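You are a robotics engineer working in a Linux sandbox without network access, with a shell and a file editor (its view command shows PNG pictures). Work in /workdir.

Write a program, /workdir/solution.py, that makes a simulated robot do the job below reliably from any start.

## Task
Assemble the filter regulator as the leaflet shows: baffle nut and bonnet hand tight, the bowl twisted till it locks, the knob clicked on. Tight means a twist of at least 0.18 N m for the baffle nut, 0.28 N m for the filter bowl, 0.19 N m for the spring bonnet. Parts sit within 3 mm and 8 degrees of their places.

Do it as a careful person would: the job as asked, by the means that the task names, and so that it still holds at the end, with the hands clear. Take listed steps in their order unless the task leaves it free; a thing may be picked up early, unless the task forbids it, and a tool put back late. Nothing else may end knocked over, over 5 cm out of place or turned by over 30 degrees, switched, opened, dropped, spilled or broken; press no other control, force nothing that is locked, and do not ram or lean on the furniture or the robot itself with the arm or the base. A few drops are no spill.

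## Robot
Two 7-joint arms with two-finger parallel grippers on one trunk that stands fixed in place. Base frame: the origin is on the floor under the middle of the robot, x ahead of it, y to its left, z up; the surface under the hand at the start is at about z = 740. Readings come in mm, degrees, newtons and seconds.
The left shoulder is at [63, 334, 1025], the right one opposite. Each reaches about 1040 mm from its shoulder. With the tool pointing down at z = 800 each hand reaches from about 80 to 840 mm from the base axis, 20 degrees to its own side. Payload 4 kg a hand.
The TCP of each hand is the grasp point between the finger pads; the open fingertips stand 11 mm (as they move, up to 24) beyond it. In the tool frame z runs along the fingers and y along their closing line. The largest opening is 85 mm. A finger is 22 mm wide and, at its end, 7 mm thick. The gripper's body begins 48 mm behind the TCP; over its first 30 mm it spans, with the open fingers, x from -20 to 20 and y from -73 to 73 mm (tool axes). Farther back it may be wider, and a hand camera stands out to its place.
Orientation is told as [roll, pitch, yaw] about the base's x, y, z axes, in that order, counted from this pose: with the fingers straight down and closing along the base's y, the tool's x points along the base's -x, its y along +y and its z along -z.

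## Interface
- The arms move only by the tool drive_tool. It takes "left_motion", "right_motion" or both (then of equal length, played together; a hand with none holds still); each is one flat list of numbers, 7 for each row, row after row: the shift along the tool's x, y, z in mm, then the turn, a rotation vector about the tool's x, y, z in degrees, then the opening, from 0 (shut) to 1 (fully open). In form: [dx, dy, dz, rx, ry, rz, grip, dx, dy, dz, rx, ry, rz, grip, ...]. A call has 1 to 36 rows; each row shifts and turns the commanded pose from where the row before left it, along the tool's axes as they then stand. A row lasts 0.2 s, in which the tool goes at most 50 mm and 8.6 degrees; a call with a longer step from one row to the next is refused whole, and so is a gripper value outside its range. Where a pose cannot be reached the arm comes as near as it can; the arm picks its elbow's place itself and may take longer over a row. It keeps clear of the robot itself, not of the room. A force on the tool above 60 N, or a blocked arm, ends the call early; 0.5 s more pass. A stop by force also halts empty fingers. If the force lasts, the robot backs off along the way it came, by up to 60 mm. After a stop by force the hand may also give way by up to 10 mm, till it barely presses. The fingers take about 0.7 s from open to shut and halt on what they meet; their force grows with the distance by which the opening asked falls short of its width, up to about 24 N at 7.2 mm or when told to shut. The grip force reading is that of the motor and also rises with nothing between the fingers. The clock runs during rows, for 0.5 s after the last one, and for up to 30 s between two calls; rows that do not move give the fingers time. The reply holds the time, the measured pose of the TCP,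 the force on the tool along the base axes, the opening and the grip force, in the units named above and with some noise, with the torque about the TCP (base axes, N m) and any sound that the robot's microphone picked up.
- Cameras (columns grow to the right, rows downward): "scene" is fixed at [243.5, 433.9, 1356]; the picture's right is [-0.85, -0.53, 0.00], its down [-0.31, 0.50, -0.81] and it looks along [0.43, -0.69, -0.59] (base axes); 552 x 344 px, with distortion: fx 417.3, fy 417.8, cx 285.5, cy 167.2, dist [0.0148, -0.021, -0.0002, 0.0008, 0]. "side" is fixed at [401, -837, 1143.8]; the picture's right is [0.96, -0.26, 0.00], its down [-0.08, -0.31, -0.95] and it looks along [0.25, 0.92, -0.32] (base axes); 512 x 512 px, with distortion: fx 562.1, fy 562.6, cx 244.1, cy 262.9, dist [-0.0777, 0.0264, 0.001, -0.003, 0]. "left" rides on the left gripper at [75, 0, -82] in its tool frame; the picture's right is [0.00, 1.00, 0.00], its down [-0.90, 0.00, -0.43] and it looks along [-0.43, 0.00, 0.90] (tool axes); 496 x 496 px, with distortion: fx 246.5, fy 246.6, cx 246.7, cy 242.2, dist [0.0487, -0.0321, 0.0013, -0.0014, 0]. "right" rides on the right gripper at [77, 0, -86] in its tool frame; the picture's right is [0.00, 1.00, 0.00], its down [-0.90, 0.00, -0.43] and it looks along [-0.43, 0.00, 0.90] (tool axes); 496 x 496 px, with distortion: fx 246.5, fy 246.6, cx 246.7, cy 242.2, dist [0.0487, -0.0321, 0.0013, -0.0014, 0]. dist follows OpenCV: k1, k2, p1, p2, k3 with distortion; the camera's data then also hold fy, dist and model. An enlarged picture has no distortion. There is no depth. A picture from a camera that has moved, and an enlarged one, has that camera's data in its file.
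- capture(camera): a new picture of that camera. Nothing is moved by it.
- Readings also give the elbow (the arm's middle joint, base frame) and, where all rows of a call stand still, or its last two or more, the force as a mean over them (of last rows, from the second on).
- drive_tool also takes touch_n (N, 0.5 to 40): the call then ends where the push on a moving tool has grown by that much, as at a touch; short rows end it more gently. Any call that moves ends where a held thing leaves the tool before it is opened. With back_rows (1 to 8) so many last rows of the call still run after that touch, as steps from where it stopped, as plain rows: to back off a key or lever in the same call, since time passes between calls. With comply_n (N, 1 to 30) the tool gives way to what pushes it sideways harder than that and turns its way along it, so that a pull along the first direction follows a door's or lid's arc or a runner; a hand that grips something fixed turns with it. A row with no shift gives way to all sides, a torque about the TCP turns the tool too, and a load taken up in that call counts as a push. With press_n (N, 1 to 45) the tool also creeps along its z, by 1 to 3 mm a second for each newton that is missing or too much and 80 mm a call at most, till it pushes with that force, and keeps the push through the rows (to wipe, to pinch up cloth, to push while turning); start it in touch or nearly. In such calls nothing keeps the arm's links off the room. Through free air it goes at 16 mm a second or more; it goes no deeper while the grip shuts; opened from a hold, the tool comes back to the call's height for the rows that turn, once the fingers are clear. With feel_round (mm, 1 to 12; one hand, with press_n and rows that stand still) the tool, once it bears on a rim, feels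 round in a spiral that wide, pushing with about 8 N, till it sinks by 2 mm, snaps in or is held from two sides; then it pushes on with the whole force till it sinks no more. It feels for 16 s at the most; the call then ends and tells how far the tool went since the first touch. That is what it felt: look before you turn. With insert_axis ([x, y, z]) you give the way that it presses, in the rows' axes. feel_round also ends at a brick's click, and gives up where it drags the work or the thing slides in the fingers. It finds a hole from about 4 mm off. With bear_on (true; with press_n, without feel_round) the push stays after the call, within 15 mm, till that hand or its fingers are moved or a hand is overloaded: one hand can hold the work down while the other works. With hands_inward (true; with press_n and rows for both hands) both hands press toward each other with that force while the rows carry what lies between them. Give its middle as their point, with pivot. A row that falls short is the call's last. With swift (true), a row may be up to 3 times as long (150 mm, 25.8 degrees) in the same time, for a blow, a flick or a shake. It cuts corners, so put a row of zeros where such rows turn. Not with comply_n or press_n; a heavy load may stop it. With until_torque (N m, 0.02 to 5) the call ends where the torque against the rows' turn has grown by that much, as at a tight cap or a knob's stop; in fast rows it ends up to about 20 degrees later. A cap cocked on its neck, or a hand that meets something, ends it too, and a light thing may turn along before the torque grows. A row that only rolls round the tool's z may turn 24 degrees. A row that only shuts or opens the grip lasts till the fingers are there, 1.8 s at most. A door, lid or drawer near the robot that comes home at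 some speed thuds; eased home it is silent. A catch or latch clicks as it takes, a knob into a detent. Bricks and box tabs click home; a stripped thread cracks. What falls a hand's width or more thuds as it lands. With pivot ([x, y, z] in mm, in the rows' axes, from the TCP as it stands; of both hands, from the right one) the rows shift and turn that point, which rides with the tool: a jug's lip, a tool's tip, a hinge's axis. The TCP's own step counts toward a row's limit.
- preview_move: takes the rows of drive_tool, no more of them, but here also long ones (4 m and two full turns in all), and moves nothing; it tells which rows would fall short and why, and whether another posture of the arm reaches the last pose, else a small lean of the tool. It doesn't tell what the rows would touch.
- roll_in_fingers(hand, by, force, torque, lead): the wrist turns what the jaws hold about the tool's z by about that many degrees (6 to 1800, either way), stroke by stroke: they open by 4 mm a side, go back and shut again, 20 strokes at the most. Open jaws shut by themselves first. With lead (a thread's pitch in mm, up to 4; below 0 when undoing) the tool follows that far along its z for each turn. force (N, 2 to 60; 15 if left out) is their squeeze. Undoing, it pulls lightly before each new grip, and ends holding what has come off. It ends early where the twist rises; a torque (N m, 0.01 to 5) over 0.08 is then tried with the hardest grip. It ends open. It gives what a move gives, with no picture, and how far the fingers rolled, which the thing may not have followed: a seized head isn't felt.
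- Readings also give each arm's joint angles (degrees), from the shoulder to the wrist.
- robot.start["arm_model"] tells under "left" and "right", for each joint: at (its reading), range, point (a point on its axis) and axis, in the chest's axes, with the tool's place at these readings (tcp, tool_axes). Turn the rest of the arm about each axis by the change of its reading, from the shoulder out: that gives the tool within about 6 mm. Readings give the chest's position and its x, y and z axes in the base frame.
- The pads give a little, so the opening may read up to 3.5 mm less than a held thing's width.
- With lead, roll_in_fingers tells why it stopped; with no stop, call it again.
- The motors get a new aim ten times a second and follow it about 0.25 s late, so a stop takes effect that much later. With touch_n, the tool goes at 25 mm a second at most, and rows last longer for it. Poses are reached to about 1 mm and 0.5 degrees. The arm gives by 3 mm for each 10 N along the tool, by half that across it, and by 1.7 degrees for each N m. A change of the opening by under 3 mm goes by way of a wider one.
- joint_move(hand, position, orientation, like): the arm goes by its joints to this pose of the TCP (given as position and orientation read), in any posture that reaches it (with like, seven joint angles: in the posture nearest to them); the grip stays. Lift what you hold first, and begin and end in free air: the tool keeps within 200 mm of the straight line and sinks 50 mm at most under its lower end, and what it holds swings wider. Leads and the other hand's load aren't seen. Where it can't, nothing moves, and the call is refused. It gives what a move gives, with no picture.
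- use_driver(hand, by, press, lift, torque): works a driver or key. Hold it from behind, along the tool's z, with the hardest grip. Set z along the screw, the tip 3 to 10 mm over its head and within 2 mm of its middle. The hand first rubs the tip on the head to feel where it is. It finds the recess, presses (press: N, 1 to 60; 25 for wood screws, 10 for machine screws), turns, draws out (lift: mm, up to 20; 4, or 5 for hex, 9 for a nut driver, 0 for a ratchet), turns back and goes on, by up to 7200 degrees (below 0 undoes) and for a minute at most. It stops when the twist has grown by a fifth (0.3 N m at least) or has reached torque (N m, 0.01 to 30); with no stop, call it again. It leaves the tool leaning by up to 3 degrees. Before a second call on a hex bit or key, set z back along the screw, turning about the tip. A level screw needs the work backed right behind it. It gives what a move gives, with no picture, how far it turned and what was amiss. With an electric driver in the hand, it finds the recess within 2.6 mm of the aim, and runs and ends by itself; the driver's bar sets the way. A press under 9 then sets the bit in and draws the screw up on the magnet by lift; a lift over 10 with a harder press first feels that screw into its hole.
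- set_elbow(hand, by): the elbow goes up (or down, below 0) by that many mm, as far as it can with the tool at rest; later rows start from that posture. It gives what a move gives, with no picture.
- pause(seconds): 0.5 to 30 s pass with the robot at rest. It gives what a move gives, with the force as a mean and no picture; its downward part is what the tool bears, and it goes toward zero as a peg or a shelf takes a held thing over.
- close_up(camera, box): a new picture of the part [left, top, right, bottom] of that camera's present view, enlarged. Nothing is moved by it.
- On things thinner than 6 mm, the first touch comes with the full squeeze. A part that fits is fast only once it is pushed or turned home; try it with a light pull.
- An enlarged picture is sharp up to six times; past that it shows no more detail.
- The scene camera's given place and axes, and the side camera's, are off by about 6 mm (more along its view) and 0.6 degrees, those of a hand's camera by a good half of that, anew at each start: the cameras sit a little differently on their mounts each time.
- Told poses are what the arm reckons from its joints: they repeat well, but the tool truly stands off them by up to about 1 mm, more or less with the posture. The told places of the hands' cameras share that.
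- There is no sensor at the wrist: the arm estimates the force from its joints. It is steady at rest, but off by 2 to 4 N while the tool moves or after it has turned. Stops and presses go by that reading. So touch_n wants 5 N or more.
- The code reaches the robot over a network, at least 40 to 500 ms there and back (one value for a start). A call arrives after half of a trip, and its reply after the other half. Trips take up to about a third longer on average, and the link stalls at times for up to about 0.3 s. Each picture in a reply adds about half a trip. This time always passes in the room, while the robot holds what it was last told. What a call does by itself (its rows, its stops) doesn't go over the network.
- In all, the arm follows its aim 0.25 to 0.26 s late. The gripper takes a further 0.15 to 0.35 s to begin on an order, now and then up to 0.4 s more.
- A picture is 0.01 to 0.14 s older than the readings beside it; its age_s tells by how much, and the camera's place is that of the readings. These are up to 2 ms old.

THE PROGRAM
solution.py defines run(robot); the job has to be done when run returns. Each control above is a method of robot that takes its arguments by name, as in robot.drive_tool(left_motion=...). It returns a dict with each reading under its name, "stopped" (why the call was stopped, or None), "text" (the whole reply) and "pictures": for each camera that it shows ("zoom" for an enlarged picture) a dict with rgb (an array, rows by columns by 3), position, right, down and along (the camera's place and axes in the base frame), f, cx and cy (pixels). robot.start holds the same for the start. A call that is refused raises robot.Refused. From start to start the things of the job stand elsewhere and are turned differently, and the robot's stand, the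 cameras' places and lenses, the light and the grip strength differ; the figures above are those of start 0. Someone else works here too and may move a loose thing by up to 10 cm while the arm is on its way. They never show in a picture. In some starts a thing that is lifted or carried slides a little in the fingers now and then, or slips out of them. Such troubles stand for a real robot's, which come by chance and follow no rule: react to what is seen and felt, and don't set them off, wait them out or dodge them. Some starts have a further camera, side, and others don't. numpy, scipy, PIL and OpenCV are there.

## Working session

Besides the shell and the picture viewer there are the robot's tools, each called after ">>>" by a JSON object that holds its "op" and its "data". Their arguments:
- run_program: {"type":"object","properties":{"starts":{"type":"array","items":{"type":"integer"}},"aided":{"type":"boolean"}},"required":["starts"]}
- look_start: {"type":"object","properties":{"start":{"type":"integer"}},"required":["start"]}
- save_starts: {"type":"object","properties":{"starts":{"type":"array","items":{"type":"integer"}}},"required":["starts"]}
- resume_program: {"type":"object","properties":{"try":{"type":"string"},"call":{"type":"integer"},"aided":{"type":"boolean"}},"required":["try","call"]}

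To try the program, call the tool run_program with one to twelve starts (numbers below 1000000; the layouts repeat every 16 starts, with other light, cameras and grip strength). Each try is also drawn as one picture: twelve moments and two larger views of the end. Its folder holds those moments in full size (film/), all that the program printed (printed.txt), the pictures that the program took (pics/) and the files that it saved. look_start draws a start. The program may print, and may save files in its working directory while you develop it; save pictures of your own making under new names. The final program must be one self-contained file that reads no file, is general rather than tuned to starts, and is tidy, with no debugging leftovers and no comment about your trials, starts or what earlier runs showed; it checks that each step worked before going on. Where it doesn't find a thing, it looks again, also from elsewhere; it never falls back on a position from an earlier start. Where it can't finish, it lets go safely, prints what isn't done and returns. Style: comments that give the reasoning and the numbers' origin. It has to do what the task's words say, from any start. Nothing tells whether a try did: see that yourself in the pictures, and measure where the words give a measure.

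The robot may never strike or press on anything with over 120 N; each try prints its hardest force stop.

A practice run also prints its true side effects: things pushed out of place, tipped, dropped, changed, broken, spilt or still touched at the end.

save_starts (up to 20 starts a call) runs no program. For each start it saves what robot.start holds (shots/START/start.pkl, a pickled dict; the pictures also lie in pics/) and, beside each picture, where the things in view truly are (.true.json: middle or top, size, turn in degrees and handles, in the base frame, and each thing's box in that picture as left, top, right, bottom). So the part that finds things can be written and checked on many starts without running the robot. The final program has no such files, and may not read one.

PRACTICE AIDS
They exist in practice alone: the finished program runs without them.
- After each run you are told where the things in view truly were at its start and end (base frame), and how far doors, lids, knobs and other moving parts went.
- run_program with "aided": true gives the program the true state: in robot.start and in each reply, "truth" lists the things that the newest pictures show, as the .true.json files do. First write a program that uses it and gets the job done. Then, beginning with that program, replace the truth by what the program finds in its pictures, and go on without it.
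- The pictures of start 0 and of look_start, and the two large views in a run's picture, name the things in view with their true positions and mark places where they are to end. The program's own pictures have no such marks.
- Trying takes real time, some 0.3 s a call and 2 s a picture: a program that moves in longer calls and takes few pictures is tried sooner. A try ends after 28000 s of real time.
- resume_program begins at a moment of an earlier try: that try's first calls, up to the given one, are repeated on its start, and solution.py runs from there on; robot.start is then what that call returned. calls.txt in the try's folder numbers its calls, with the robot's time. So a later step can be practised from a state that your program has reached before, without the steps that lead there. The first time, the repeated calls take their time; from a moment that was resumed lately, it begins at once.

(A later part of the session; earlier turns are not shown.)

```bash
cd /workdir; cat dev/devtools.py dev/sm.py; ls runs | tail -20; ls runs/037_start133; grep -n "tight" runs/037_start*/printed.txt
```

```text
import pickle, re, time, os
class Dev:
    n = 0; k = 0; on = True; truth = {}
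    def call(s, hand, name, arguments, reply):
        s.n += 1
        if 'truth' in reply:
            for t in reply['truth']: s.truth[t['name']] = t
        if name in ('capture', 'close_up') or not s.on: return
        extra = {k: v for k, v in reply.items() if not k.startswith(('left_', 'right_', 'chest', 'left j', 'right j')) and k not in ('text', 'truth', 'pictures', 'time_s') and v is not None and not k.startswith('stopped in')}
        extra = {k[:24]: (re.sub(r'stopped in (row \d+).*as much as was asked.*', r'TOUCH \1', v, flags=re.S)[:200] if isinstance(v, str) else v) for k, v in extra.items()}
        a = {k.replace('_motion', ''): (len(v) // 7 if k.endswith('motion') else v) for k, v in arguments.items()}
        r = hand.read
        with open('calls.log', 'a') as f:
            print(re.sub(r"[,'{}]", '', ' '.join(map(str, (s.n, reply.get('time_s'), name.replace('drive_tool', ''), a, r('position'), 'yaw', r('orientation')[2], 'j', round(r('joint angles')[6]), 'j3', round(r('joint angles')[2]), 'F', r('wrist_force'), 'T', r('torque')[2], 'w', r('width'), *(['g', round(r('grip_force'))] if r('grip_force') > 5 else []), extra)))), file=f)
    def log(s, *a):
        a = [np.round(x, 2).tolist() if isinstance(x, (np.ndarray, float, np.floating)) else x for x in a]
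        if not s.on: return print('   #', *a)
        with open('calls.log', 'a') as f: print('   #', *a, file=f)
    def fit(s, part, view, shape, pose, others, quality, guess):
        s.k += 1
        s.log(f'fit {s.k}', part.name, np.round(pose.p - [0, 0, BENCH], 1), 'd', np.round(pose.p - guess.p, 1), *(['yaw', round(bearing(pose.R[:, 0]), 1)] if part is HEAD else []), *(['tilt', np.round(pose.R[:2, 2] * 57.3, 1)] if pose.R[2, 2] < .99995 else []), 'q', float(quality), *s.true(part, pose))
        if not s.on: return
        im = (255 * (view.rgb / 255.) ** .7).astype('u1')
        for q in seen_edges(view, view.eye, shape, pose, others)[1]:
            cv2.circle(im, tuple(int(v) for v in np.round(q * 8)), 5, (255, 0, 0), -1, cv2.LINE_AA, 3)
        cv2.imwrite(f'f{s.k:03d}.jpg', im[..., ::-1])
        s.keep(f'f{s.k:03d}', view, part=part.name, pose=(pose.p, pose.R), guess=(guess.p, guess.R))
    def true(s, part, pose):
        t = s.truth.get('regulator head' if part is HEAD else part.standing.name)
        if t and part is not part.standing: return ['| true-fit', np.round(np.array(t['centre']) - (pose * part.frame).out(part.standing.height / 2 * Z), 1), 'TILT', t['tilt'], 'heading', round(bearing(pose.R[:, 0]))]
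        return [] if not t else ['| true-fit', np.round(np.r_[t['centre'][:2], t['foot_top_z'][0]] - pose.p, 1), *(['TILT', t['tilt']] if t['tilt'] > 1 else []), *([t['yaw']] if part is HEAD else [])]
    def keep(s, name, v, **extra):
        pickle.dump(dict(rgb=v.rgb.astype('u1'), f=v.f[0], fy=v.f[1], cx=v.centre[0], cy=v.centre[1], **({} if v.dist is None else {'dist': v.dist}), tool=(v.tool.p, v.tool.R), eye=(v.eye.p, v.eye.R), **extra), open(name + '.pkl', 'wb'))
    def state(s, job):
        import copy
        j = copy.copy(job); j.hands = [copy.copy(h) for h in job.hands]
        j.grips = []; j.bench = copy.copy(j.bench); j.bench.failed = []
        for h in j.hands: h.robot = None; h.readings = None
        enc = lambda o: ('part', o.name) if isinstance(o, Part) else ('pose', o.p, o.R) if isinstance(o, Pose) else ('dict', [(enc(k), enc(v)) for k, v in o.items()]) if isinstance(o, dict) else ('list', [enc(v) for v in o]) if isinstance(o, list) else (type(o).__name__, enc(o.__dict__)) if isinstance(o, (Hand, Bench, Job)) else ('raw', o)
        pickle.dump(enc(j), open(f's{s.n:04d}.pkl', 'wb')); s.log('STATE', s.n)
    def restore(s, robot, path):
        def dec(t):
            k = t[0]
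            if k == 'part': return {p.name: p for p in [HEAD, *PARTS, *FALLEN]}[t[1]]
            if k == 'pose': return Pose(t[1], t[2])
            if k == 'dict': return {dec(a): dec(b) for a, b in t[1]}
            if k == 'list': return [dec(v) for v in t[1]]
            if k == 'raw': return t[1]
            o = object.__new__({'Hand': Hand, 'Bench': Bench, 'Job': Job}[k]); o.__dict__.update(dec(t[1])); return o
        job = dec(pickle.load(open(path, 'rb'))); readings = dict(robot.start)
        for h in job.hands: h.robot = robot; h.readings = readings
        s.n = int(path[-8:-4]); return job
DEV = Dev()
import sys,re
for d in sys.argv[1:]:
    print('==',d); out=''; L=open(f'{d}/calls.log').read().split('\n')+['','']; n=0
    for i,l in enumerate(L[:-2]):
        m=re.match(r'(\d+) ',l)
        if m: n=int(m[1])
        if '# set on' in l or '# shift' in l: out+=f'\n{n} '+l.strip()[2:].replace(' gap 8.0','')
        elif '# foot at' in l: out+=' FOOT '+l.split('at')[1].strip()
        elif '# inspect' in l: out+=' I'+l.split('inspect')[1].strip().replace(' ','')
        elif 'MISHAP' in l: out+=f'\n{n} !! '+l.split('MISHAP')[1]
        elif 'joint_move' in l: out+=f' JM{n}'
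        elif 'feel_round' in l: out+=f' FEEL{n}'
        elif 'roll_in' in l: out+=' R'+re.search(r'rolled: (\d+)',l)[1]+('s' if 'stopped' in l else '')
        elif '# twist' in l: out+=' '+l.split()[-1].replace('0.','.')
        elif '# fit' in l and '# fit' in L[i+1] and ' head ' in L[i+2] and ' head ' not in l and l.split()[3]==L[i+1].split()[3] and float(re.search(r'\[.*?, .*?, (.*?)\]',l)[1])>20:
            f=lambda l:(re.search(r' d (\[.*?\])',l)[1].replace(' ','')+re.search(r' q ([\d.]+)',l)[1][1:])
            qa,qb=[float(re.search(r' q ([\d.]+)',x)[1]) for x in (l,L[i+1])]
            out+=' H'+(f(l) if qb<=1.1*qa else f'SLID({qa})'+f(L[i+1]))
        if 'heard' in l and 'snap' not in l: out+=f' <{n}:'+l.split('heard')[1].strip()+'>'
    print(out)
036_start124
036_start125
036_start127
036_start128
036_start129
036_start130
036_start131
036_start905
037_start132
037_start133
037_start134
037_start135
037_start136
037_start137
037_start138
037_start139
037_start140
037_start141
037_start142
037_start143
calls.log
calls.txt
f001.jpg
f001.pkl
f002.jpg
f002.pkl
f003.jpg
f003.pkl
f004.jpg
f004.pkl
f005.jpg
f005.pkl
f006.jpg
f006.pkl
f007.jpg
f007.pkl
f008.jpg
f008.pkl
f009.jpg
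f009.pkl
f010.jpg
f010.pkl
f011.jpg
f011.pkl
f012.jpg
f012.pkl
f013.jpg
f013.pkl
f014.jpg
f014.pkl
f015.jpg
f015.pkl
f016.jpg
f016.pkl
f017.jpg
f017.pkl
f018.jpg
f018.pkl
f019.jpg
f019.pkl
f020.jpg
f020.pkl
f021.jpg
f021.pkl
f022.jpg
f022.pkl
f023.jpg
f023.pkl
f024.jpg
f024.pkl
f025.jpg
f025.pkl
f026.jpg
f026.pkl
f027.jpg
f027.pkl
f028.jpg
f028.pkl
f029.jpg
f029.pkl
f030.jpg
f030.pkl
f031.jpg
f031.pkl
f032.jpg
f032.pkl
f033.jpg
f033.pkl
f034.jpg
f034.pkl
f035.jpg
f035.pkl
f036.jpg
f036.pkl
f037.jpg
f037.pkl
f038.jpg
f038.pkl
f039.jpg
f039.pkl
f040.jpg
f040.pkl
f041.jpg
f041.pkl
f042.jpg
f042.pkl
f043.jpg
f043.pkl
f044.jpg
f044.pkl
f045.jpg
f045.pkl
f046.jpg
f046.pkl
f047.jpg
f047.pkl
f048.jpg
f048.pkl
f049.jpg
f049.pkl
f050.jpg
f050.pkl
f051.jpg
f051.pkl
f052.jpg
f052.pkl
f053.jpg
f053.pkl
f054.jpg
f054.pkl
f055.jpg
f055.pkl
f056.jpg
f056.pkl
f057.jpg
f057.pkl
f058.jpg
f058.pkl
f059.jpg
f059.pkl
f060.jpg
f060.pkl
f061.jpg
f061.pkl
f062.jpg
f062.pkl
f063.jpg
f063.pkl
f064.jpg
f064.pkl
f065.jpg
f065.pkl
f066.jpg
f066.pkl
f067.jpg
f067.pkl
f068.jpg
f068.pkl
f069.jpg
f069.pkl
f070.jpg
f070.pkl
f071.jpg
f071.pkl
f072.jpg
f072.pkl
f073.jpg
f073.pkl
f074.jpg
f074.pkl
f075.jpg
f075.pkl
f076.jpg
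f076.pkl
f077.jpg
f077.pkl
f078.jpg
f078.pkl
f079.jpg
f079.pkl
f080.jpg
f080.pkl
f081.jpg
f081.pkl
f082.jpg
f082.pkl
f083.jpg
f083.pkl
f084.jpg
f084.pkl
f085.jpg
f085.pkl
f086.jpg
f086.pkl
f087.jpg
f087.pkl
f088.jpg
f088.pkl
f089.jpg
f089.pkl
f090.jpg
f090.pkl
f091.jpg
f091.pkl
f092.jpg
f092.pkl
f093.jpg
f093.pkl
f094.jpg
f094.pkl
f095.jpg
f095.pkl
f096.jpg
f096.pkl
f097.jpg
f097.pkl
f098.jpg
f098.pkl
f099.jpg
f099.pkl
f100.jpg
f100.pkl
f101.jpg
f101.pkl
f102.jpg
f102.pkl
f103.jpg
f103.pkl
f104.jpg
f104.pkl
f105.jpg
f105.pkl
f106.jpg
f106.pkl
f107.jpg
f107.pkl
f108.jpg
f108.pkl
f109.jpg
f109.pkl
f110.jpg
f110.pkl
f111.jpg
f111.pkl
f112.jpg
f112.pkl
f113.jpg
f113.pkl
f114.jpg
f114.pkl
f115.jpg
f115.pkl
f116.jpg
f116.pkl
f117.jpg
f117.pkl
f118.jpg
f118.pkl
f119.jpg
f119.pkl
f120.jpg
f120.pkl
f121.jpg
f121.pkl
f122.jpg
f122.pkl
f123.jpg
f123.pkl
f124.jpg
f124.pkl
f125.jpg
f125.pkl
f126.jpg
f126.pkl
f127.jpg
f127.pkl
f128.jpg
f128.pkl
f129.jpg
f129.pkl
f130.jpg
f130.pkl
f131.jpg
f131.pkl
f132.jpg
f132.pkl
f133.jpg
f133.pkl
f134.jpg
f134.pkl
f135.jpg
f135.pkl
f136.jpg
f136.pkl
f137.jpg
f137.pkl
f138.jpg
f138.pkl
f139.jpg
f139.pkl
f140.jpg
f140.pkl
f141.jpg
f141.pkl
f142.jpg
f142.pkl
f143.jpg
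f143.pkl
f144.jpg
f144.pkl
f145.jpg
f145.pkl
f146.jpg
f146.pkl
f147.jpg
f147.pkl
f148.jpg
f148.pkl
f149.jpg
f149.pkl
f150.jpg
f150.pkl
f151.jpg
f151.pkl
f152.jpg
f152.pkl
f153.jpg
f153.pkl
f154.jpg
f154.pkl
f155.jpg
f155.pkl
f156.jpg
f156.pkl
f157.jpg
f157.pkl
f158.jpg
f158.pkl
f159.jpg
f159.pkl
f160.jpg
f160.pkl
f161.jpg
f161.pkl
f162.jpg
f162.pkl
f163.jpg
f163.pkl
f164.jpg
f164.pkl
f165.jpg
f165.pkl
f166.jpg
f166.pkl
f167.jpg
f167.pkl
f168.jpg
f168.pkl
f169.jpg
f169.pkl
f170.jpg
f170.pkl
f171.jpg
f171.pkl
f172.jpg
f172.pkl
f173.jpg
f173.pkl
f174.jpg
f174.pkl
f175.jpg
f175.pkl
f176.jpg
f176.pkl
f177.jpg
f177.pkl
f178.jpg
f178.pkl
f179.jpg
f179.pkl
f180.jpg
f180.pkl
f181.jpg
f181.pkl
f182.jpg
f182.pkl
f183.jpg
f183.pkl
f184.jpg
f184.pkl
f185.jpg
f185.pkl
f186.jpg
f186.pkl
f187.jpg
f187.pkl
f188.jpg
f188.pkl
f189.jpg
f189.pkl
f190.jpg
f190.pkl
f191.jpg
f191.pkl
f192.jpg
f192.pkl
f193.jpg
f193.pkl
f194.jpg
f194.pkl
f195.jpg
f195.pkl
f196.jpg
f196.pkl
f197.jpg
f197.pkl
f198.jpg
f198.pkl
f199.jpg
f199.pkl
f200.jpg
f200.pkl
f201.jpg
f201.pkl
f202.jpg
f202.pkl
f203.jpg
f203.pkl
f204.jpg
f204.pkl
f205.jpg
f205.pkl
f206.jpg
f206.pkl
f207.jpg
f207.pkl
f208.jpg
f208.pkl
f209.jpg
f209.pkl
f210.jpg
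f210.pkl
f211.jpg
f211.pkl
f212.jpg
f212.pkl
f213.jpg
f213.pkl
f214.jpg
f214.pkl
f215.jpg
f215.pkl
f216.jpg
f216.pkl
film
film.png
pics
printed.txt
s0000.pkl
s0032.pkl
s0074.pkl
s0108.pkl
s0130.pkl
s0147.pkl
s0177.pkl
s0261.pkl
s0293.pkl
s0390.pkl
s0412.pkl
s0443.pkl
s0470.pkl
s0497.pkl
s0514.pkl
s0526.pkl
s0554.pkl
s0660.pkl
solution.py
v0009.pkl
v0010.pkl
v0035.pkl
v0036.pkl
v0077.pkl
v0078.pkl
v0111.pkl
v0112.pkl
v0133.pkl
v0134.pkl
v0150.pkl
v0151.pkl
v0180.pkl
v0181.pkl
v0264.pkl
v0265.pkl
v0296.pkl
v0297.pkl
v0393.pkl
v0394.pkl
v0415.pkl
v0416.pkl
v0446.pkl
v0447.pkl
v0473.pkl
v0474.pkl
v0500.pkl
v0501.pkl
v0517.pkl
v0518.pkl
v0529.pkl
v0530.pkl
v0557.pkl
v0558.pkl
v0663.pkl
v0664.pkl
runs/037_start132/printed.txt:1:The baffle nut is tight: 0.40 N m measured, 0.18 asked.
runs/037_start132/printed.txt:2:The filter bowl is tight: 0.65 N m measured, 0.28 asked.
runs/037_start132/printed.txt:3:The spring bonnet is tight: 0.34 N m measured, 0.19 asked.
runs/037_start133/printed.txt:3:The baffle nut is tight: 0.43 N m measured, 0.18 asked.
runs/037_start133/printed.txt:4:The filter bowl is tight: 0.50 N m measured, 0.28 asked.
runs/037_start133/printed.txt:7:The spring bonnet is tight: 0.32 N m measured, 0.19 asked.
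runs/037_start134/printed.txt:2:The baffle nut is tight: 0.35 N m measured, 0.18 asked.
runs/037_start134/printed.txt:3:The filter bowl is tight: 0.56 N m measured, 0.28 asked.
runs/037_start134/printed.txt:4:The spring bonnet is tight: 0.34 N m measured, 0.19 asked.
runs/037_start135/printed.txt:1:The baffle nut is tight: 0.30 N m measured, 0.18 asked.
runs/037_start135/printed.txt:2:The filter bowl is tight: 0.84 N m measured, 0.28 asked.
runs/037_start135/printed.txt:3:The spring bonnet is tight: 0.36 N m measured, 0.19 asked.
runs/037_start136/printed.txt:1:The baffle nut is tight: 0.48 N m measured, 0.18 asked.
runs/037_start136/printed.txt:2:The filter bowl is tight: 0.64 N m measured, 0.28 asked.
runs/037_start136/printed.txt:3:The spring bonnet is tight: 0.33 N m measured, 0.19 asked.
runs/037_start137/printed.txt:2:The baffle nut is tight: 0.27 N m measured, 0.18 asked.
runs/037_start137/printed.txt:3:The filter bowl is tight: 0.90 N m measured, 0.28 asked.
runs/037_start137/printed.txt:4:The spring bonnet is tight: 0.45 N m measured, 0.19 asked.
runs/037_start138/printed.txt:1:The baffle nut is tight: 0.36 N m measured, 0.18 asked.
runs/037_start138/printed.txt:2:The filter bowl is tight: 0.67 N m measured, 0.28 asked.
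runs/037_start138/printed.txt:3:The spring bonnet is tight: 0.31 N m measured, 0.19 asked.
runs/037_start139/printed.txt:1:The baffle nut is tight: 0.38 N m measured, 0.18 asked.
runs/037_start139/printed.txt:2:The filter bowl is tight: 0.56 N m measured, 0.28 asked.
runs/037_start139/printed.txt:3:The spring bonnet is tight: 0.39 N m measured, 0.19 asked.
runs/037_start140/printed.txt:1:The baffle nut is tight: 0.48 N m measured, 0.18 asked.
runs/037_start140/printed.txt:2:The filter bowl is tight: 0.87 N m measured, 0.28 asked.
runs/037_start140/printed.txt:3:The spring bonnet is tight: 0.42 N m measured, 0.19 asked.
runs/037_start141/printed.txt:2:The baffle nut is tight: 0.43 N m measured, 0.18 asked.
runs/037_start141/printed.txt:3:The filter bowl is tight: 0.77 N m measured, 0.28 asked.
runs/037_start141/printed.txt:4:The spring bonnet is tight: 0.35 N m measured, 0.19 asked.
runs/037_start142/printed.txt:1:The baffle nut is tight: 0.48 N m measured, 0.18 asked.
runs/037_start142/printed.txt:2:The filter bowl is tight: 0.89 N m measured, 0.28 asked.
runs/037_start142/printed.txt:3:The spring bonnet is tight: 0.43 N m measured, 0.19 asked.
runs/037_start143/printed.txt:1:The baffle nut is tight: 0.46 N m measured, 0.18 asked.
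runs/037_start143/printed.txt:2:The filter bowl is tight: 0.51 N m measured, 0.28 asked.
runs/037_start143/printed.txt:3:The spring bonnet is tight: 0.30 N m measured, 0.19 asked.
```

```bash
cd /workdir; python3 dev/sm.py runs/037_start1{32,33,34,35,37,38,43} | grep -A1 -E "==|bonnet" | cut -c1-700 | grep -v "^--"| grep -E "==|bonnet"; echo; for s in 133 143; do echo $s; grep -n "roll_in" runs/037_start$s/calls.log | cut -c1-420 | tail -6; done
```

```text
== runs/037_start132
441 set on spring bonnet right H[0.4,-0.0,0.0].54 H[0.0,-0.0,0.0].54 FOOT 41.41 I[-0.0,0.1,41.09] I[0.0,-0.03,41.04] R540 R163s .22 .29 .34 .29 .36 .32 .27 .16 .11 .2 .13 .16 .2 .19 .17 .22 I[0.0,-0.02,36.02]
== runs/037_start133
2 shift spring bonnet right lean 0
499 set on spring bonnet right
513 !!  the spring bonnet slipped out of the fingers I[-0.01,0.24,42.09]
523 !!  the spring bonnet does not show in its place on the head
528 set on spring bonnet right H[0.5,-0.6,0.0].59 H[-0.0,-0.0,0.0].6 FOOT 41.1 I[-0.32,-0.39,40.36] I[-0.0,0.01,40.9] R540 R247s .05 .15 .31 .22 .21 .16 .12 .09 .1 .18 .13 .04 .16 .18 .28 .16 R238s .22 .29 .19 .28 .33 .32 .31 .24 .05 .1 .27 .28 .22 .16 .2 .16 I[0.0,-0.01,35.88]
== runs/037_start134
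456 set on spring bonnet right H[-0.1,-0.1,0.0].52 H[0.0,-0.0,0.0].55 FOOT 41.2 I[0.0,-0.01,40.04] I[0.0,0.0,40.17] R540 R151s .24 .16 .32 .34 .24 .39 .3 .27 .11 .29 .28 .23 .05 .11 .28 .25 I[0.0,-0.02,36.01]
== runs/037_start135
461 set on spring bonnet right HSLID(0.45)[-0.0,0.2,1.4].5 H[-0.0,-0.0,0.0].5 FOOT 40.84 I[-0.0,-0.02,40.11] I[-0.0,-0.06,40.27] R540 R153s .43 .33 .28 .19 .28 .27 .25 .33 .23 .27 .37 .36 .34 .14 .17 .25 I[0.0,0.02,36.03]
== runs/037_start137
423 set on spring bonnet right H[-0.0,0.2,0.0].5 H[0.0,0.1,0.0].52 FOOT 40.88 I[-0.0,-0.16,41.11] I[-0.0,0.06,41.23] R540 R153s .2 .34 .27 .51 .45 I[-0.0,0.03,36.01]
== runs/037_start138
409 set on spring bonnet right HSLID(0.43)[0.1,0.1,2.7].48 H[0.3,-0.0,-0.0].5 FOOT 41.53 I[0.0,-0.01,40.91] I[-0.0,0.0,40.87] R540 R176s .32 .32 .19 .22 .23 -.0 .21 .25 .21 .3 .37 .27 .22 .11 .46 .32 .23 R2s .42 .16 .03 .45 .18 .27 .15 .16 .36 .29 .34 .56 .27 .25 .17 .39 .21 .15 I[0.0,-0.04,36.06]
== runs/037_start143
396 set on spring bonnet right HSLID(0.44)[0.0,-0.0,2.6].53 H[0.1,-0.0,-0.0].5 FOOT 41.85 I[0.0,0.14,40.73] I[0.0,0.13,40.82] R540 R172s .2 .08 .29 .21 .13 .22 .24 .17 .31 .22 .1 .14 .14 .15 .19 .15 R273s .11 .13 .23 .19 .22 .32 .29 .16 .34 .3 .24 .14 .15 .3 .27 .19 I[-0.0,0.02,35.86]

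133
263:212 387.5 roll_in_fingers hand: left by: 540 force: 20 lead: 1.0 torque: 0.25 [652.3 48.3 840.0] yaw 109.7 j 40 j3 -12 F [-0.4 -0.1 -0.7] T -0.13 w 49.2 fingers rolled: 540.0 strokes: 5
267:216 437.5 roll_in_fingers hand: left by: 540 force: 20 lead: 1.0 torque: 0.25 [652.5 47.9 839.1] yaw 109.6 j 40 j3 -10 F [0.0 -0.2 -0.6] T -0.05 w 50.4 fingers rolled: 540.0 strokes: 5
271:220 484.9 roll_in_fingers hand: left by: 540 force: 20 lead: 1.0 torque: 0.25 [653.2 48.0 837.7] yaw 129.8 j 22 j3 -6 F [0.6 0.1 0.8] T -0.05 w 50.0 stopped: the twist at the wrist rose to the torque asked for fingers rolled: 377.0 strokes: 5
763:580 1056.0 roll_in_fingers hand: right by: 540 force: 20 lead: 2.0 torque: 0.27 [655.4 -30.1 825.1] yaw 89.8 j -111 j3 15 F [0.5 -1.2 -0.6] T 0.3 w 44.0 fingers rolled: 540.0 strokes: 4
767:584 1102.7 roll_in_fingers hand: right by: 540 force: 20 lead: 2.0 torque: 0.27 [655.0 -29.9 824.2] yaw -166.1 j -23 j3 -24 F [1.8 -0.8 -2.0] T 0.24 w 44.0 stopped: the twist at the wrist rose to the torque asked for fingers rolled: 247.0 strokes: 5
818:619 1172.7 roll_in_fingers hand: right by: 540 force: 20 lead: 2.0 torque: 0.27 [655.8 -29.6 823.7] yaw -147.6 j -6 j3 -30 F [3.3 -0.4 -2.7] T 0.2 w 44.4 stopped: the twist at the wrist rose to the torque asked for fingers rolled: 238.0 strokes: 4
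143
219:173 386.6 roll_in_fingers hand: left by: 540 force: 20 lead: 1.0 torque: 0.25 [549.6 -37.4 840.3] yaw 109.9 j 27 j3 -13 F [0.0 0.1 -1.2] T 0.07 w 51.7 fingers rolled: 540.0 strokes: 5
223:177 437.6 roll_in_fingers hand: left by: 540 force: 20 lead: 1.0 torque: 0.25 [549.9 -37.5 838.0] yaw 109.4 j 28 j3 -12 F [-0.2 1.2 -1.3] T 0.06 w 51.7 fingers rolled: 540.0 strokes: 5
227:181 484.1 roll_in_fingers hand: left by: 540 force: 20 lead: 1.0 torque: 0.25 [548.9 -36.9 838.0] yaw 146.3 j -5 j3 -3 F [-0.8 -0.7 -0.7] T 0.1 w 51.3 stopped: the twist at the wrist rose to the torque asked for fingers rolled: 369.0 strokes: 5
593:448 981.0 roll_in_fingers hand: right by: 540 force: 20 lead: 2.0 torque: 0.27 [549.7 -118.3 825.1] yaw 89.6 j -103 j3 16 F [6.3 -4.3 1.8] T 0.05 w 44.1 fingers rolled: 540.0 strokes: 4
597:452 1013.1 roll_in_fingers hand: right by: 540 force: 20 lead: 2.0 torque: 0.27 [549.4 -118.3 824.4] yaw 133.6 j -84 j3 -21 F [8.1 -4.6 0.5] T 0.01 w 44.5 stopped: the twist at the wrist rose to the torque asked for fingers rolled: 172.0 strokes: 4
648:487 1087.6 roll_in_fingers hand: right by: 540 force: 20 lead: 2.0 torque: 0.27 [549.4 -118.4 822.3] yaw 171.1 j -42 j3 -14 F [7.3 -6.5 2.2] T -0.07 w 44.5 stopped: the twist at the wrist rose to the torque asked for fingers rolled: 273.0 strokes: 4
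```

```bash
cd /workdir; awk '/STATE 554/,/STATE 660/' runs/037_start133/calls.log | cut -c1-260
```

```text
   # STATE 554
555 967.5  right: 9 [630.0 -170.2 1030.2] yaw -0.2 j 148 j3 -47 F [0.7 1.2 0.1] T -0.21 w 85.2 
556 970.3  left: 11 [629.7 170.3 1030.1] yaw 0.1 j 145 j3 -54 F [-0.7 -0.8 -0.9] T -0.04 w 85.2 
   # fit 200 head [654.2, 7.2, 0.2] d [2.2, -2.7, -0.0] yaw -87.1 q 0.51
   # fit 201 setting knob [535.8, -24.3, -0.1] d [-0.1, 0.1, 0.0] q 0.59
   # site [654.21, 7.23, 740.18] -87.12 []
561 976.6  right: 11 [440.5 -420.6 1019.9] yaw -0.1 j 169 j3 -66 F [0.6 0.5 0.6] T -0.08 w 85.2 
562 980.8  left: 16 [649.0 117.4 900.4] yaw 92.8 j 81 j3 -54 F [-3.0 0.0 -0.2] T 0.69 w 80.0 
563 985.1  left: 19 touch_n: 14 [649.0 116.9 811.9] yaw 92.7 j 86 j3 -52 F [-0.5 0.0 0.7] T -0.06 w 80.0 
   # fit 202 head [653.0, 6.6, 0.2] d [-1.2, -0.6, -0.0] yaw -86.2 q 0.49
565 988.8  left: 2 [647.0 109.2 805.4] yaw 93.7 j 85 j3 -52 F [0.2 -0.9 -0.1] T -0.16 w 80.0 
566 991.8  left: 12 touch_n: 10 [649.5 70.5 766.1] yaw 93.7 j 84 j3 -50 F [-0.4 0.9 0.6] T 0.01 w 80.0 
567 993.9  left: 2 [649.5 69.5 766.3] yaw 93.6 j 84 j3 -50 F [0.2 0.5 0.9] T -0.06 w 56.0 g 20 
568 998.0  right: 14 [655.8 -33.7 900.6] yaw -0.2 j 139 j3 -45 F [1.0 2.6 -0.6] T -0.15 w 51.2 
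569 1000.4  right: 9 touch_n: 14 [655.7 -33.7 862.9] yaw -0.2 j 137 j3 -45 F [-1.3 -1.1 0.5] T 0.06 w 51.2 
   # fit 203 head [651.9, 9.2, 0.2] d [-1.2, 2.7, -0.0] yaw -86.2 q 0.57
   # fit 204 spring bonnet [654.4, -30.7, 41.2] d [-0.1, 0.0, 0.0] q 0.54
   # fit 205 spring bonnet [655.9, -30.7, 36.2] d [1.4, -0.0, -0.0] q 0.22
   # inspect [-0.0, 0.01, 40.9]
571 1002.6  right: 2 [655.7 -33.6 863.2] yaw -0.2 j 137 j3 -45 F [-1.7 -1.8 0.0] T -0.11 w 51.2 
572 1004.1  right: 2 [655.1 -31.6 863.3] yaw 0.3 j 138 j3 -45 F [-0.1 -0.9 0.1] T 0.04 w 41.2 
573 1006.2  right: 8 touch_n: 8 [655.3 -31.0 829.0] yaw 0.3 j 137 j3 -44 F [-1.2 -0.9 1.2] T 0.01 w 41.2 
574 1007.6  right: 2 [655.3 -30.6 829.4] yaw 0.4 j 137 j3 -44 F [-0.8 0.5 1.0] T 0.08 w 29.2 g 21 
575 1008.6  right: 2 [655.3 -30.5 829.4] yaw 0.4 j 137 j3 -44 F [-2.3 -0.5 3.7] T 0.11 w 29.2 g 21 
576 1013.9  right: 24 [654.8 -30.6 828.0] yaw 179.9 j -32 j3 -12 F [1.9 -0.5 0.1] T 0.29 w 29.2 g 21 
577 1015.3  right: 2 [654.9 -30.6 827.1] yaw 179.9 j -32 j3 -12 F [1.6 -0.8 -1.5] T 0.18 w 37.2 
578 1016.3  right: 2 [655.0 -30.5 828.5] yaw 180.0 j -32 j3 -12 F [2.7 -1.1 -1.5] T 0.21 w 37.2 
579 1019.5  right: 13 [655.0 -30.9 828.1] yaw -90.1 j 51 j3 -30 F [1.6 -0.9 -2.2] T 0.22 w 37.2 
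580 1056.0 roll_in_fingers hand: right by: 540 force: 20 lead: 2.0 torque: 0.27 [655.4 -30.1 825.1] yaw 89.8 j -111 j3 15 F [0.5 -1.2 -0.6] T 0.3 w 44.0 fingers rolled: 540.0 strokes: 4
581 1056.9  right: 2 [655.4 -30.1 825.0] yaw 89.8 j -111 j3 15 F [0.3 -1.0 -0.7] T 0.33 w 44.0 
582 1060.2  right: 10 [655.2 -30.7 825.0] yaw -108.3 j 26 j3 -48 F [1.8 0.3 -1.9] T 0.1 w 44.0 
583 1061.6  right: 4 [654.8 -31.4 825.1] yaw -89.9 j 44 j3 -50 F [0.8 -1.9 -1.1] T 0.08 w 44.0 
584 1102.7 roll_in_fingers hand: right by: 540 force: 20 lead: 2.0 torque: 0.27 [655.0 -29.9 824.2] yaw -166.1 j -23 j3 -24 F [1.8 -0.8 -2.0] T 0.24 w 44.0 stopped: the twist at the wrist rose to the torque asked for fingers rolled: 247.0 strokes: 5
585 1103.6  right: 2 [655.0 -29.9 824.2] yaw -166.1 j -23 j3 -24 F [1.9 -0.7 -2.4] T 0.23 w 44.0 
586 1105.6  right: 5 [655.1 -29.5 824.1] yaw -91.9 j 43 j3 -48 F [1.2 -0.4 -2.0] T 0.1 w 44.0 
587 1106.5  right: 2 [654.4 -30.9 824.2] yaw -90.0 j 45 j3 -49 F [1.9 -1.0 -1.3] T 0.14 w 44.0 
588 1107.5  right: 2 [654.7 -31.3 823.7] yaw -95.7 j 39 j3 -49 F [1.3 -0.6 -1.3] T 0.23 w 44.0 
589 1108.5  right: 2 [654.4 -30.7 824.1] yaw -101.6 j 33 j3 -48 F [1.4 -1.3 -2.2] T 0.19 w 44.0 
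590 1109.5  right: 2 [654.3 -30.4 824.4] yaw -108.0 j 27 j3 -47 F [1.9 -0.9 -2.6] T 0.22 w 44.0 
591 1110.4  right: 2 [654.6 -30.4 824.1] yaw -113.7 j 22 j3 -46 F [0.9 0.2 -2.5] T 0.18 w 44.0 
592 1111.4  right: 2 [654.5 -30.6 823.8] yaw -119.7 j 16 j3 -45 F [2.1 0.4 -2.4] T 0.28 w 44.0 
593 1112.4  right: 2 [655.1 -31.1 823.4] yaw -125.8 j 10 j3 -44 F [2.1 -0.7 -1.7] T 0.23 w 44.0 
594 1113.3  right: 2 [655.2 -30.8 824.3] yaw -131.7 j 5 j3 -43 F [2.2 -0.8 -2.7] T 0.23 w 44.0 
595 1114.3  right: 2 [655.2 -31.0 824.1] yaw -137.7 j -1 j3 -42 F [2.5 -0.9 -3.0] T 0.33 w 44.0 
596 1115.3  right: 2 [654.9 -31.4 823.7] yaw -143.7 j -7 j3 -42 F [1.6 0.2 -0.8] T 0.26 w 44.0 
597 1116.2  right: 2 [654.6 -30.7 823.6] yaw -150.0 j -13 j3 -41 F [2.2 -0.4 -1.7] T 0.28 w 44.0 
598 1118.0  right: 4 [654.6 -30.7 823.9] yaw -95.8 j 37 j3 -53 F [1.3 -2.0 -1.9] T 0.11 w 44.0 
599 1118.9  right: 2 [654.5 -30.9 823.4] yaw -101.7 j 32 j3 -52 F [1.2 -2.4 -1.5] T 0.16 w 44.0 
600 1120.5  right: 2 [654.9 -31.1 823.6] yaw -101.8 j 32 j3 -52 F [3.2 -2.6 -1.0] T 0.16 w 29.2 g 20 
601 1121.5  right: 2 [654.9 -30.8 823.6] yaw -104.2 j 29 j3 -51 F [1.3 -0.3 -0.5] T 0.25 w 29.2 g 21 
   # twist 0.05
602 1122.4  right: 2 [654.8 -31.1 823.7] yaw -107.4 j 26 j3 -51 F [0.0 -3.1 0.1] T 0.36 w 29.2 g 21 
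   # twist 0.15
603 1123.4  right: 2 [654.9 -30.6 823.7] yaw -110.4 j 24 j3 -50 F [3.7 -1.7 -0.8] T 0.52 w 29.2 g 21 
   # twist 0.31
604 1124.4  right: 2 [654.8 -30.8 823.6] yaw -113.5 j 21 j3 -50 F [2.2 -2.0 -2.2] T 0.44 w 28.8 g 20 
   # twist 0.22
605 1125.3  right: 2 [654.7 -30.9 823.6] yaw -116.5 j 18 j3 -49 F [1.6 -1.4 -2.3] T 0.44 w 29.2 g 21 
   # twist 0.21
606 1126.3  right: 2 [654.6 -30.9 823.6] yaw -119.6 j 15 j3 -49 F [0.6 -1.7 -2.0] T 0.39 w 29.2 g 20 
   # twist 0.16
607 1127.3  right: 2 [654.6 -30.8 823.5] yaw -122.7 j 12 j3 -48 F [2.8 -0.6 -1.6] T 0.36 w 29.2 g 20 
   # twist 0.12
608 1128.2  right: 2 [654.5 -30.8 823.5] yaw -125.4 j 10 j3 -48 F [2.9 -3.0 -1.5] T 0.33 w 29.2 g 21 
   # twist 0.09
609 1129.2  right: 2 [654.5 -30.7 823.5] yaw -128.6 j 6 j3 -47 F [2.1 -0.5 -1.6] T 0.35 w 28.8 g 20 
   # twist 0.1
610 1130.2  right: 2 [654.5 -30.6 823.5] yaw -131.3 j 4 j3 -47 F [2.4 -1.1 -1.6] T 0.44 w 28.8 g 20 
   # twist 0.18
611 1131.2  right: 2 [654.5 -30.6 823.6] yaw -134.4 j 1 j3 -46 F [1.9 -1.2 -1.8] T 0.39 w 29.2 g 20 
   # twist 0.13
612 1132.1  right: 2 [654.2 -30.8 823.6] yaw -137.5 j -2 j3 -47 F [1.4 -3.0 -1.7] T 0.31 w 29.2 g 21 
   # twist 0.04
613 1133.1  right: 2 [654.7 -30.4 823.6] yaw -140.6 j -5 j3 -46 F [3.1 -0.5 -0.7] T 0.43 w 29.2 g 21 
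   # twist 0.16
614 1134.1  right: 2 [654.5 -30.5 823.6] yaw -143.3 j -8 j3 -46 F [1.7 -0.8 -2.4] T 0.46 w 28.8 g 21 
   # twist 0.18
615 1135.0  right: 2 [654.3 -30.6 823.5] yaw -146.5 j -11 j3 -45 F [2.4 -0.4 -1.8] T 0.57 w 28.8 g 21 
   # twist 0.28
616 1136.0  right: 2 [654.2 -30.5 823.5] yaw -149.6 j -14 j3 -45 F [3.3 -2.0 -2.2] T 0.45 w 29.2 g 21 
   # twist 0.16
617 1137.6  right: 2 [654.2 -30.4 823.6] yaw -150.0 j -14 j3 -44 F [3.3 -1.8 -1.5] T 0.27 w 37.2 
618 1139.9  right: 9 [654.7 -30.4 824.3] yaw -89.7 j 43 j3 -53 F [0.8 -1.3 -1.2] T 0.23 w 37.2 
619 1172.7 roll_in_fingers hand: right by: 540 force: 20 lead: 2.0 torque: 0.27 [655.8 -29.6 823.7] yaw -147.6 j -6 j3 -30 F [3.3 -0.4 -2.7] T 0.2 w 44.4 stopped: the twist at the wrist rose to the torque asked for fingers rolled: 238.0 strokes: 4
620 1173.7  right: 2 [655.8 -29.6 823.8] yaw -147.6 j -6 j3 -30 F [3.2 -0.2 -2.4] T 0.19 w 44.4 
621 1175.2  right: 4 [655.4 -29.4 823.8] yaw -97.8 j 36 j3 -52 F [1.9 -1.4 -1.7] T 0.2 w 44.4 
622 1176.4  right: 3 [654.7 -30.7 824.0] yaw -90.0 j 43 j3 -52 F [2.3 -0.4 -1.6] T 0.17 w 44.4 
623 1177.4  right: 2 [654.9 -30.9 823.9] yaw -96.0 j 38 j3 -51 F [1.8 -0.9 -0.5] T 0.22 w 44.4 
624 1178.3  right: 2 [654.1 -31.3 823.8] yaw -102.2 j 32 j3 -50 F [0.8 -1.3 -1.3] T 0.16 w 44.4 
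625 1179.3  right: 2 [654.9 -30.3 824.1] yaw -108.0 j 26 j3 -49 F [1.5 -2.1 -1.6] T 0.13 w 44.4 
626 1180.3  right: 2 [654.0 -30.3 823.7] yaw -114.0 j 21 j3 -48 F [1.7 -1.3 -0.8] T 0.15 w 44.4 
627 1181.3  right: 2 [654.1 -30.6 823.6] yaw -120.0 j 15 j3 -47 F [1.4 -1.7 -1.1] T 0.15 w 44.4 
628 1182.2  right: 2 [654.8 -30.6 824.1] yaw -126.4 j 8 j3 -48 F [2.6 -1.8 -2.2] T 0.27 w 44.4 
629 1183.2  right: 2 [654.7 -30.5 824.0] yaw -132.0 j 3 j3 -47 F [2.7 -1.3 -1.6] T 0.24 w 44.4 
630 1184.2  right: 2 [654.6 -30.8 823.8] yaw -138.0 j -3 j3 -46 F [1.8 -2.7 -1.3] T 0.15 w 44.4 
631 1185.1  right: 2 [654.1 -30.6 823.9] yaw -144.3 j -9 j3 -44 F [2.7 -1.0 -1.6] T 0.25 w 44.4 
632 1186.1  right: 2 [654.2 -30.8 823.8] yaw -149.9 j -14 j3 -43 F [3.2 -1.6 -3.3] T 0.25 w 44.4 
633 1187.8  right: 4 [654.1 -30.5 824.0] yaw -96.1 j 36 j3 -57 F [0.6 -1.4 -1.3] T 0.18 w 44.4 
634 1188.8  right: 2 [654.2 -30.8 824.3] yaw -102.0 j 30 j3 -56 F [2.3 -0.6 -0.4] T 0.26 w 44.4 
635 1190.3  right: 2 [655.0 -31.1 824.1] yaw -102.4 j 30 j3 -56 F [4.2 -1.5 -0.3] T 0.17 w 28.8 g 22 
636 1191.3  right: 2 [654.8 -30.6 824.1] yaw -104.7 j 27 j3 -56 F [3.0 0.1 -0.9] T 0.37 w 29.2 g 21 
   # twist 0.22
637 1192.3  right: 2 [654.7 -30.9 824.1] yaw -107.7 j 25 j3 -55 F [2.0 -1.2 -2.1] T 0.44 w 29.2 g 21 
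   # twist 0.29
638 1193.2  right: 2 [654.7 -31.0 824.1] yaw -110.7 j 22 j3 -55 F [2.6 -2.9 -2.2] T 0.35 w 29.2 g 21 
   # twist 0.19
639 1194.2  right: 2 [654.7 -30.9 824.0] yaw -113.9 j 19 j3 -54 F [3.4 -1.7 -3.4] T 0.45 w 28.8 g 20 
   # twist 0.28
640 1195.2  right: 2 [654.6 -30.9 824.0] yaw -116.6 j 16 j3 -54 F [2.3 -2.2 -2.7] T 0.5 w 28.8 g 21 
   # twist 0.33
641 1196.1  right: 2 [654.6 -30.9 824.0] yaw -119.7 j 13 j3 -53 F [2.4 -1.2 -1.1] T 0.5 w 29.2 g 21 
   # twist 0.32
642 1197.1  right: 2 [654.5 -30.9 824.0] yaw -122.9 j 10 j3 -53 F [2.3 -1.4 -2.5] T 0.5 w 29.2 g 21 
   # twist 0.31
643 1198.1  right: 2 [654.3 -30.8 823.8] yaw -126.0 j 7 j3 -52 F [2.7 -0.7 -0.2] T 0.43 w 29.2 g 21 
   # twist 0.24
644 1199.0  right: 2 [654.3 -30.7 823.8] yaw -128.9 j 4 j3 -53 F [1.6 -1.8 -2.7] T 0.25 w 28.8 g 21 
   # twist 0.05
645 1200.0  right: 2 [654.2 -30.8 823.8] yaw -131.8 j 1 j3 -53 F [0.9 0.5 -1.7] T 0.31 w 28.8 g 21 
   # twist 0.1
646 1201.0  right: 2 [654.1 -30.8 823.8] yaw -134.9 j -2 j3 -52 F [1.3 -1.5 -1.9] T 0.48 w 29.2 g 20 
   # twist 0.27
647 1202.0  right: 2 [654.0 -30.8 823.8] yaw -137.8 j -4 j3 -52 F [1.9 -1.7 -0.5] T 0.5 w 29.2 g 21 
   # twist 0.28
648 1202.9  right: 2 [653.8 -30.9 823.8] yaw -140.8 j -7 j3 -51 F [2.6 -1.3 -2.3] T 0.45 w 29.2 g 21 
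   # twist 0.22
649 1203.9  right: 2 [654.3 -30.6 823.8] yaw -143.9 j -10 j3 -51 F [3.6 -0.8 -2.4] T 0.39 w 28.8 g 21 
   # twist 0.16
650 1204.9  right: 2 [654.1 -30.6 823.7] yaw -146.7 j -13 j3 -50 F [1.9 -1.6 -1.9] T 0.44 w 28.8 g 21 
   # twist 0.2
651 1205.8  right: 2 [654.1 -30.6 823.7] yaw -149.8 j -16 j3 -50 F [2.4 -1.1 -2.1] T 0.41 w 29.2 g 20 
   # twist 0.16
652 1207.0  right: 2 [654.1 -30.6 823.8] yaw -150.3 j -16 j3 -50 F [2.3 -1.3 -2.1] T 0.2 w 37.2 
653 1208.6  right: 5 [654.3 -30.4 862.4] yaw -150.2 j -14 j3 -50 F [3.3 -0.6 -2.9] T 0.24 w 37.2 
654 1213.5  right: 22 [655.3 -32.5 862.8] yaw -0.1 j 131 j3 -68 F [-1.2 -0.3 0.3] T -0.13 w 51.2 
   # fit 206 head [652.3, 9.8, 0.2] d [0.5, 0.5, -0.0] yaw -86.2 q 0.79
   # fit 207 spring bonnet [653.5, -30.5, 41.2] d [-1.4, -0.4, 0.0] q 0.21
   # fit 208 spring bonnet [654.9, -30.1, 36.2] d [-0.1, 0.0, 0.0] q 0.53
   # inspect [0.0, -0.01, 35.88]
656 1216.0  right: 2 [655.4 -32.6 862.9] yaw -0.2 j 131 j3 -68 F [-1.4 -0.3 0.1] T -0.19 w 71.2 
657 1217.4  right: 4 [655.0 -32.9 900.8] yaw -0.2 j 132 j3 -69 F [-1.6 -2.6 0.6] T -0.04 w 71.2 
658 1218.8  left: 2 [649.3 70.0 766.3] yaw 93.4 j 85 j3 -50 F [-1.0 1.5 -0.7] T 0.06 w 76.0 
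659 1220.5  left: 6 [646.2 116.0 812.3] yaw 93.4 j 85 j3 -52 F [-0.6 1.3 0.5] T 0.1 w 76.0 
660 1222.5  left: 7 [645.9 116.2 900.0] yaw 93.4 j 81 j3 -54 F [-1.0 1.6 1.1] T -0.02 w 76.0 
   # STATE 660
```

```bash
cd /workdir; sed -n 648,656p runs/037_start133/calls.txt | cut -c1-200; cat src/6_plan.py; cat dev/ed.py
```

```text
648 1202.9 s drive_tool
649 1203.9 s drive_tool
650 1204.9 s drive_tool
651 1205.8 s drive_tool
652 1207.0 s drive_tool
653 1208.6 s drive_tool
654 1213.5 s drive_tool
655 1213.6 s close_up
656 1216.0 s drive_tool
# ---------------------------------------------------------------- choosing grips and places

LEANS = (0, 8, 15, 22, 30)  # a tool that leans forward reaches farther
STEEP = 50  # the lean at which a fallen part is taken: the gripper's body then stays 20 mm off the bench
APPROACH = 65.0  # the holding hand comes in along its axis from that far back


def leaning(yaw, lean):
    """The tool's axes at that yaw, with the fingers swung away from the camera's side by lean."""
    return upright((0, 0, 0), yaw).R @ turn(-lean * Y)


def gripping(part, place, R, along=0.0):
    """The tool's pose, with axes R, that holds a part standing at that place (along: off its middle)."""
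    lean = round(R[2, 0], 2)
    # A leaning pad takes the part 4 mm toward its low corner, and that corner (7 mm on) keeps the tips' height.
    on_tip = np.array([-4 * np.sign(lean), 0, tip_reach(part.grip)])
    return Pose(place.out([along, 0, part.tip + 7 * abs(lean)]) - R @ on_tip, R)


def spread(part):
    """The opening with which the fingers go over a part: 6 mm a side covers the error of a close look."""
    return part.grip + 12


def holding(head, part):
    """The tool's pose that holds the head while the part is twisted.

    It takes the far end and leans 45 degrees outward, which leaves the other hand free to turn all round.
    """
    end = -np.sign(part.socket)
    return Pose(head.out([64 * end, 0, 26]), leaning(bearing(end * head.R[:, 0]), -45))


class Grip:
    """A way to take a part (and to put it down at goal), with its gap to the nearest thing, and its cost."""

    def __init__(self, bench, hand, part, place, yaw, lean, along=0.0, goal=None):
        self.hand, self.lean, self.along = hand, lean, along
        self.tool = gripping(part, place, leaning(yaw, lean), along)
        tools = [self.tool] + ([goal * place.inverse() * self.tool] if goal else [])
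        self.gap, self.nearest, self.cost = 8.0, None, np.inf  # more room than 8 mm is no gain
        yaws = [hand.yaw_of(tool) for tool in tools]
        if not all(hand.can_roll(yaw) and hand.reaches(tool.p, tool.R[:, 2]) for yaw, tool in zip(yaws, tools)):
            return
        points = hull(spread(part))
        obstacles = [(other, tool.out(points), columns_of({other: pose}))
                     for other, pose in bench.things(part).items() for tool in tools if across(pose.p - tool.p) < 240]
        if part is HEAD:  # the fingers must also pass what stands on it
            own = columns_of({other: pose for other, pose in bench.things().items() if other in (HEAD, *bench.fitted)})
            obstacles.append((HEAD, self.tool.out(points), own[own[:, 3] > BENCH + TOP + 1]))
        for other, points, columns in obstacles:
            gap = clearance(points[points[:, 2] < columns[:, 3].max() + 8], columns).min(initial=999)
            if gap < self.gap:
                self.gap, self.nearest = gap, other
        # Room counts most, then not failing the same way twice, an upright tool, the nearer arm and little rolling.
        self.part, self.yaw = part, yaws[0]
        failures = sum(old.part is part and old.hand is hand and abs(old.yaw - self.yaw) < 35 for old in bench.failed)
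        self.cost = (-10 * self.gap + 15 * failures + 2 * abs(lean) + along + 0.05 * across(place.p - hand.shoulder)
                     + 0.1 * np.abs(np.diff([0] + yaws)).sum())


def best_grip(bench, hands, part, place, leans=(0,), goal=None):
    """The cheapest grip, or None if the part is out of reach."""
    if part.oblong:  # across it; off the middle, the fingers pass the bowl on the head and a fallen poppet's foot
        ways = [(bearing(place.R[:, 0]) + flip, side * lean, along) for flip in (0, 180) for lean in leans
                for side in (1, -1) for along in ((0, 7) if part is HEAD else (9,))]
        grips = [Grip(bench, hand, part, place, *way, goal) for hand in hands for way in ways]
    else:
        grips = [Grip(bench, hand, part, place, hand.sign * yaw, lean)
                 for hand in hands for yaw in range(-20, 271, 10) for lean in leans if not lean or yaw <= 90]
    return min((grip for grip in grips if grip.cost < np.inf), key=lambda grip: grip.cost, default=None)


def crowding(part, local, twists):
    """The gap between a loose part, at places in the head's frame, and the room that the work on the head takes.

    That is the head with a margin, the hand that moves it, and the hand that holds it for the earlier twists.
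    """
    head = Pose()
    points = [grid(4, 88, 32, 0), gripping(HEAD, head, DOWN).out(hull(spread(HEAD)))]
    points += [holding(head, other).out(hull(80)) for other in twists if PARTS.index(other) < PARTS.index(part)]
    points = np.vstack(points)
    return cKDTree(points[points[:, 2] < part.height + 8, :2]).query(local[..., :2])[0] - part.radius


def choose_site(bench, hands, todo):
    """Where the head should stand for the rest of the job, and the loose parts that are in the way there.

    The choice takes the fewest moves. Its present place competes with narrower margins, so that it stays put.
    """
    head, twists = bench.places[HEAD], [part for part in todo if part.twist]
    sites = grid(10, 150, 160, 30) + [600, 0, 90]  # (x, y, yaw), where the reach of the two arms overlaps
    sites = np.vstack([[*head.p[:2], bearing(head.R[:, 0])], sites, sites + [0, 0, 180]])
    moved = np.arange(len(sites)) > 0
    ex = np.stack([np.cos(np.radians(sites[:, 2])), np.sin(np.radians(sites[:, 2])), 0 * moved], 1)
    ey, middle = np.cross(Z, ex), np.c_[sites[:, :2], np.full(len(sites), BENCH)]

    feet = middle[:, None] + HEAD.foot[::8, :1] * ex[:, None] + HEAD.foot[::8, 1:2] * ey[:, None]
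    usable = ~moved | (bench.open[cell_of(middle)] & (bench.room[cell_of(feet)].min(1) > 12))
    served = {socket: np.array([hand.reaches(middle + socket * ex, margin=15 * moved) for hand in hands])
              for socket in (STUD, BOSS)}
    for part in todo:
        usable &= served[part.socket].any(0)
    for part in twists:  # with the head across the robot, each arm works at its own end and they never cross
        near = holding(Pose(), part) * Pose(-APPROACH * Z)
        tcp, axis = middle + near.p[0] * ex + near.p[2] * Z, near.R[0, 2] * ex + near.R[2, 2] * Z
        left, right = served[part.socket] & [hand.slack(tcp, axis) > 15 * moved for hand in hands[::-1]]
        usable &= np.where(part.socket * ex[:, 1] > 0, left, right) & (abs(ex[:, 1]) > np.cos(np.radians(36)))

    # Costs count in moves of one part. The head costs more, above all once loose parts ride on it; the small terms
    # break ties toward a short way, little turning and a place squarely before the robot.
    cost = moved * (3.5 if bench.fitted else 1.5) + across(middle - head.p) / 2000 + 0.3 * abs(ex[:, 0])
    cost += 0.1 * (1 - ex @ head.R[:, 0]) + abs(middle[:, 1]) / 500
    blocks = {}
    for part, place in bench.places.items():
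        if part is not HEAD and place.p[2] < BENCH + 5:
            local = np.stack([((place.p - middle) * axis).sum(1) for axis in (ex, ey)], 1)
            gap = crowding(part, local, twists)
            blocks[part] = gap < np.where(moved, 10, 2 if twists else -np.inf)
            takers = np.array([hand.reaches(place.p) for hand in hands])
            cost += (blocks[part] | ~served[part.socket][takers].any(0)) + 0.02 * np.clip(25 - gap, 0, 15)
    cost[~usable] = np.inf
    options = [(cost[0], 0, head)]
    for yaw in np.unique(sites[1:, 2]):  # how well a hand can take it there depends mostly on the turn
        i = np.argmin(np.where(moved & (sites[:, 2] == yaw), cost, np.inf))
        site = Pose(middle[i], turn(yaw * Z))
        grip = moved[i] and cost[i] < cost[0] and best_grip(bench, hands, HEAD, head, LEANS, site)
        if grip:
            options.append((cost[i] + 0.15 * (8 - max(grip.gap, 0)) + 0.01 * abs(grip.lean), i, site))
    least, best, site = min(options, key=lambda option: option[0])
    if least == np.inf:
        raise Mishap("the head can't be brought to where both hands reach it")
    return site, [part for part in blocks if blocks[part][best]]


def choose_spot(bench, hands, hand, part, tool, site, todo):
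    """The nearest roomy spot for a part that the hand holds at that tool pose, as a shift across the bench.

    From there an upright hand should be able to take it straight to the head, once that stands at its site.
    """
    shifts = grid(10, 300, 400, 0)
    place = tool * hand.held
    spots = place.p + shifts
    gap = clearance(spots, columns_of(bench.things(part))) - part.radius
    usable = bench.open[cell_of(spots)] & hand.reaches(tool.p + shifts, tool.R[:, 2]) & (gap > 12)
    cost = across(shifts) + 10 * np.clip(40 - gap, 0, None)
    if site and part is not HEAD:
        gap = crowding(part.standing, site.into(spots), [other for other in todo if other.twist])
        takers = [other for other in hands if other.reaches(site.out(part.socket * X))]
        cost += 1000 * (gap < 20) + 1000 * ~np.any([other.reaches(spots, margin=15) for other in takers], 0)
    tools = [tool] if part is part.standing else [tool, gripping(part, place, leaning(180, -STEEP))]
    points, columns = np.vstack([tool.out(hull(spread(part))) for tool in tools]), columns_of(bench.things(part))
    for i in np.argsort(np.where(usable, cost, np.inf))[:usable.sum()]:
        if (clearance(points + shifts[i], columns) > 9).all():
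            return shifts[i]
    raise Mishap(f"there is no room to put the {part.name} down")


def sub(f, a, b):
    f='/workdir/src/'+f if '/' not in f else f
    s=open(f).read(); assert s.count(a)==1, (f, a, s.count(a)); open(f,'w').write(s.replace(a,b))
def between(f, a, b, new):
    f='/workdir/src/'+f if '/' not in f else f
    s=open(f).read(); assert s.count(a)==1, (f, a, s.count(a)); i=s.index(a); j=s.index(b,i) if b else len(s); open(f,'w').write(s[:i]+new+s[j:])
```

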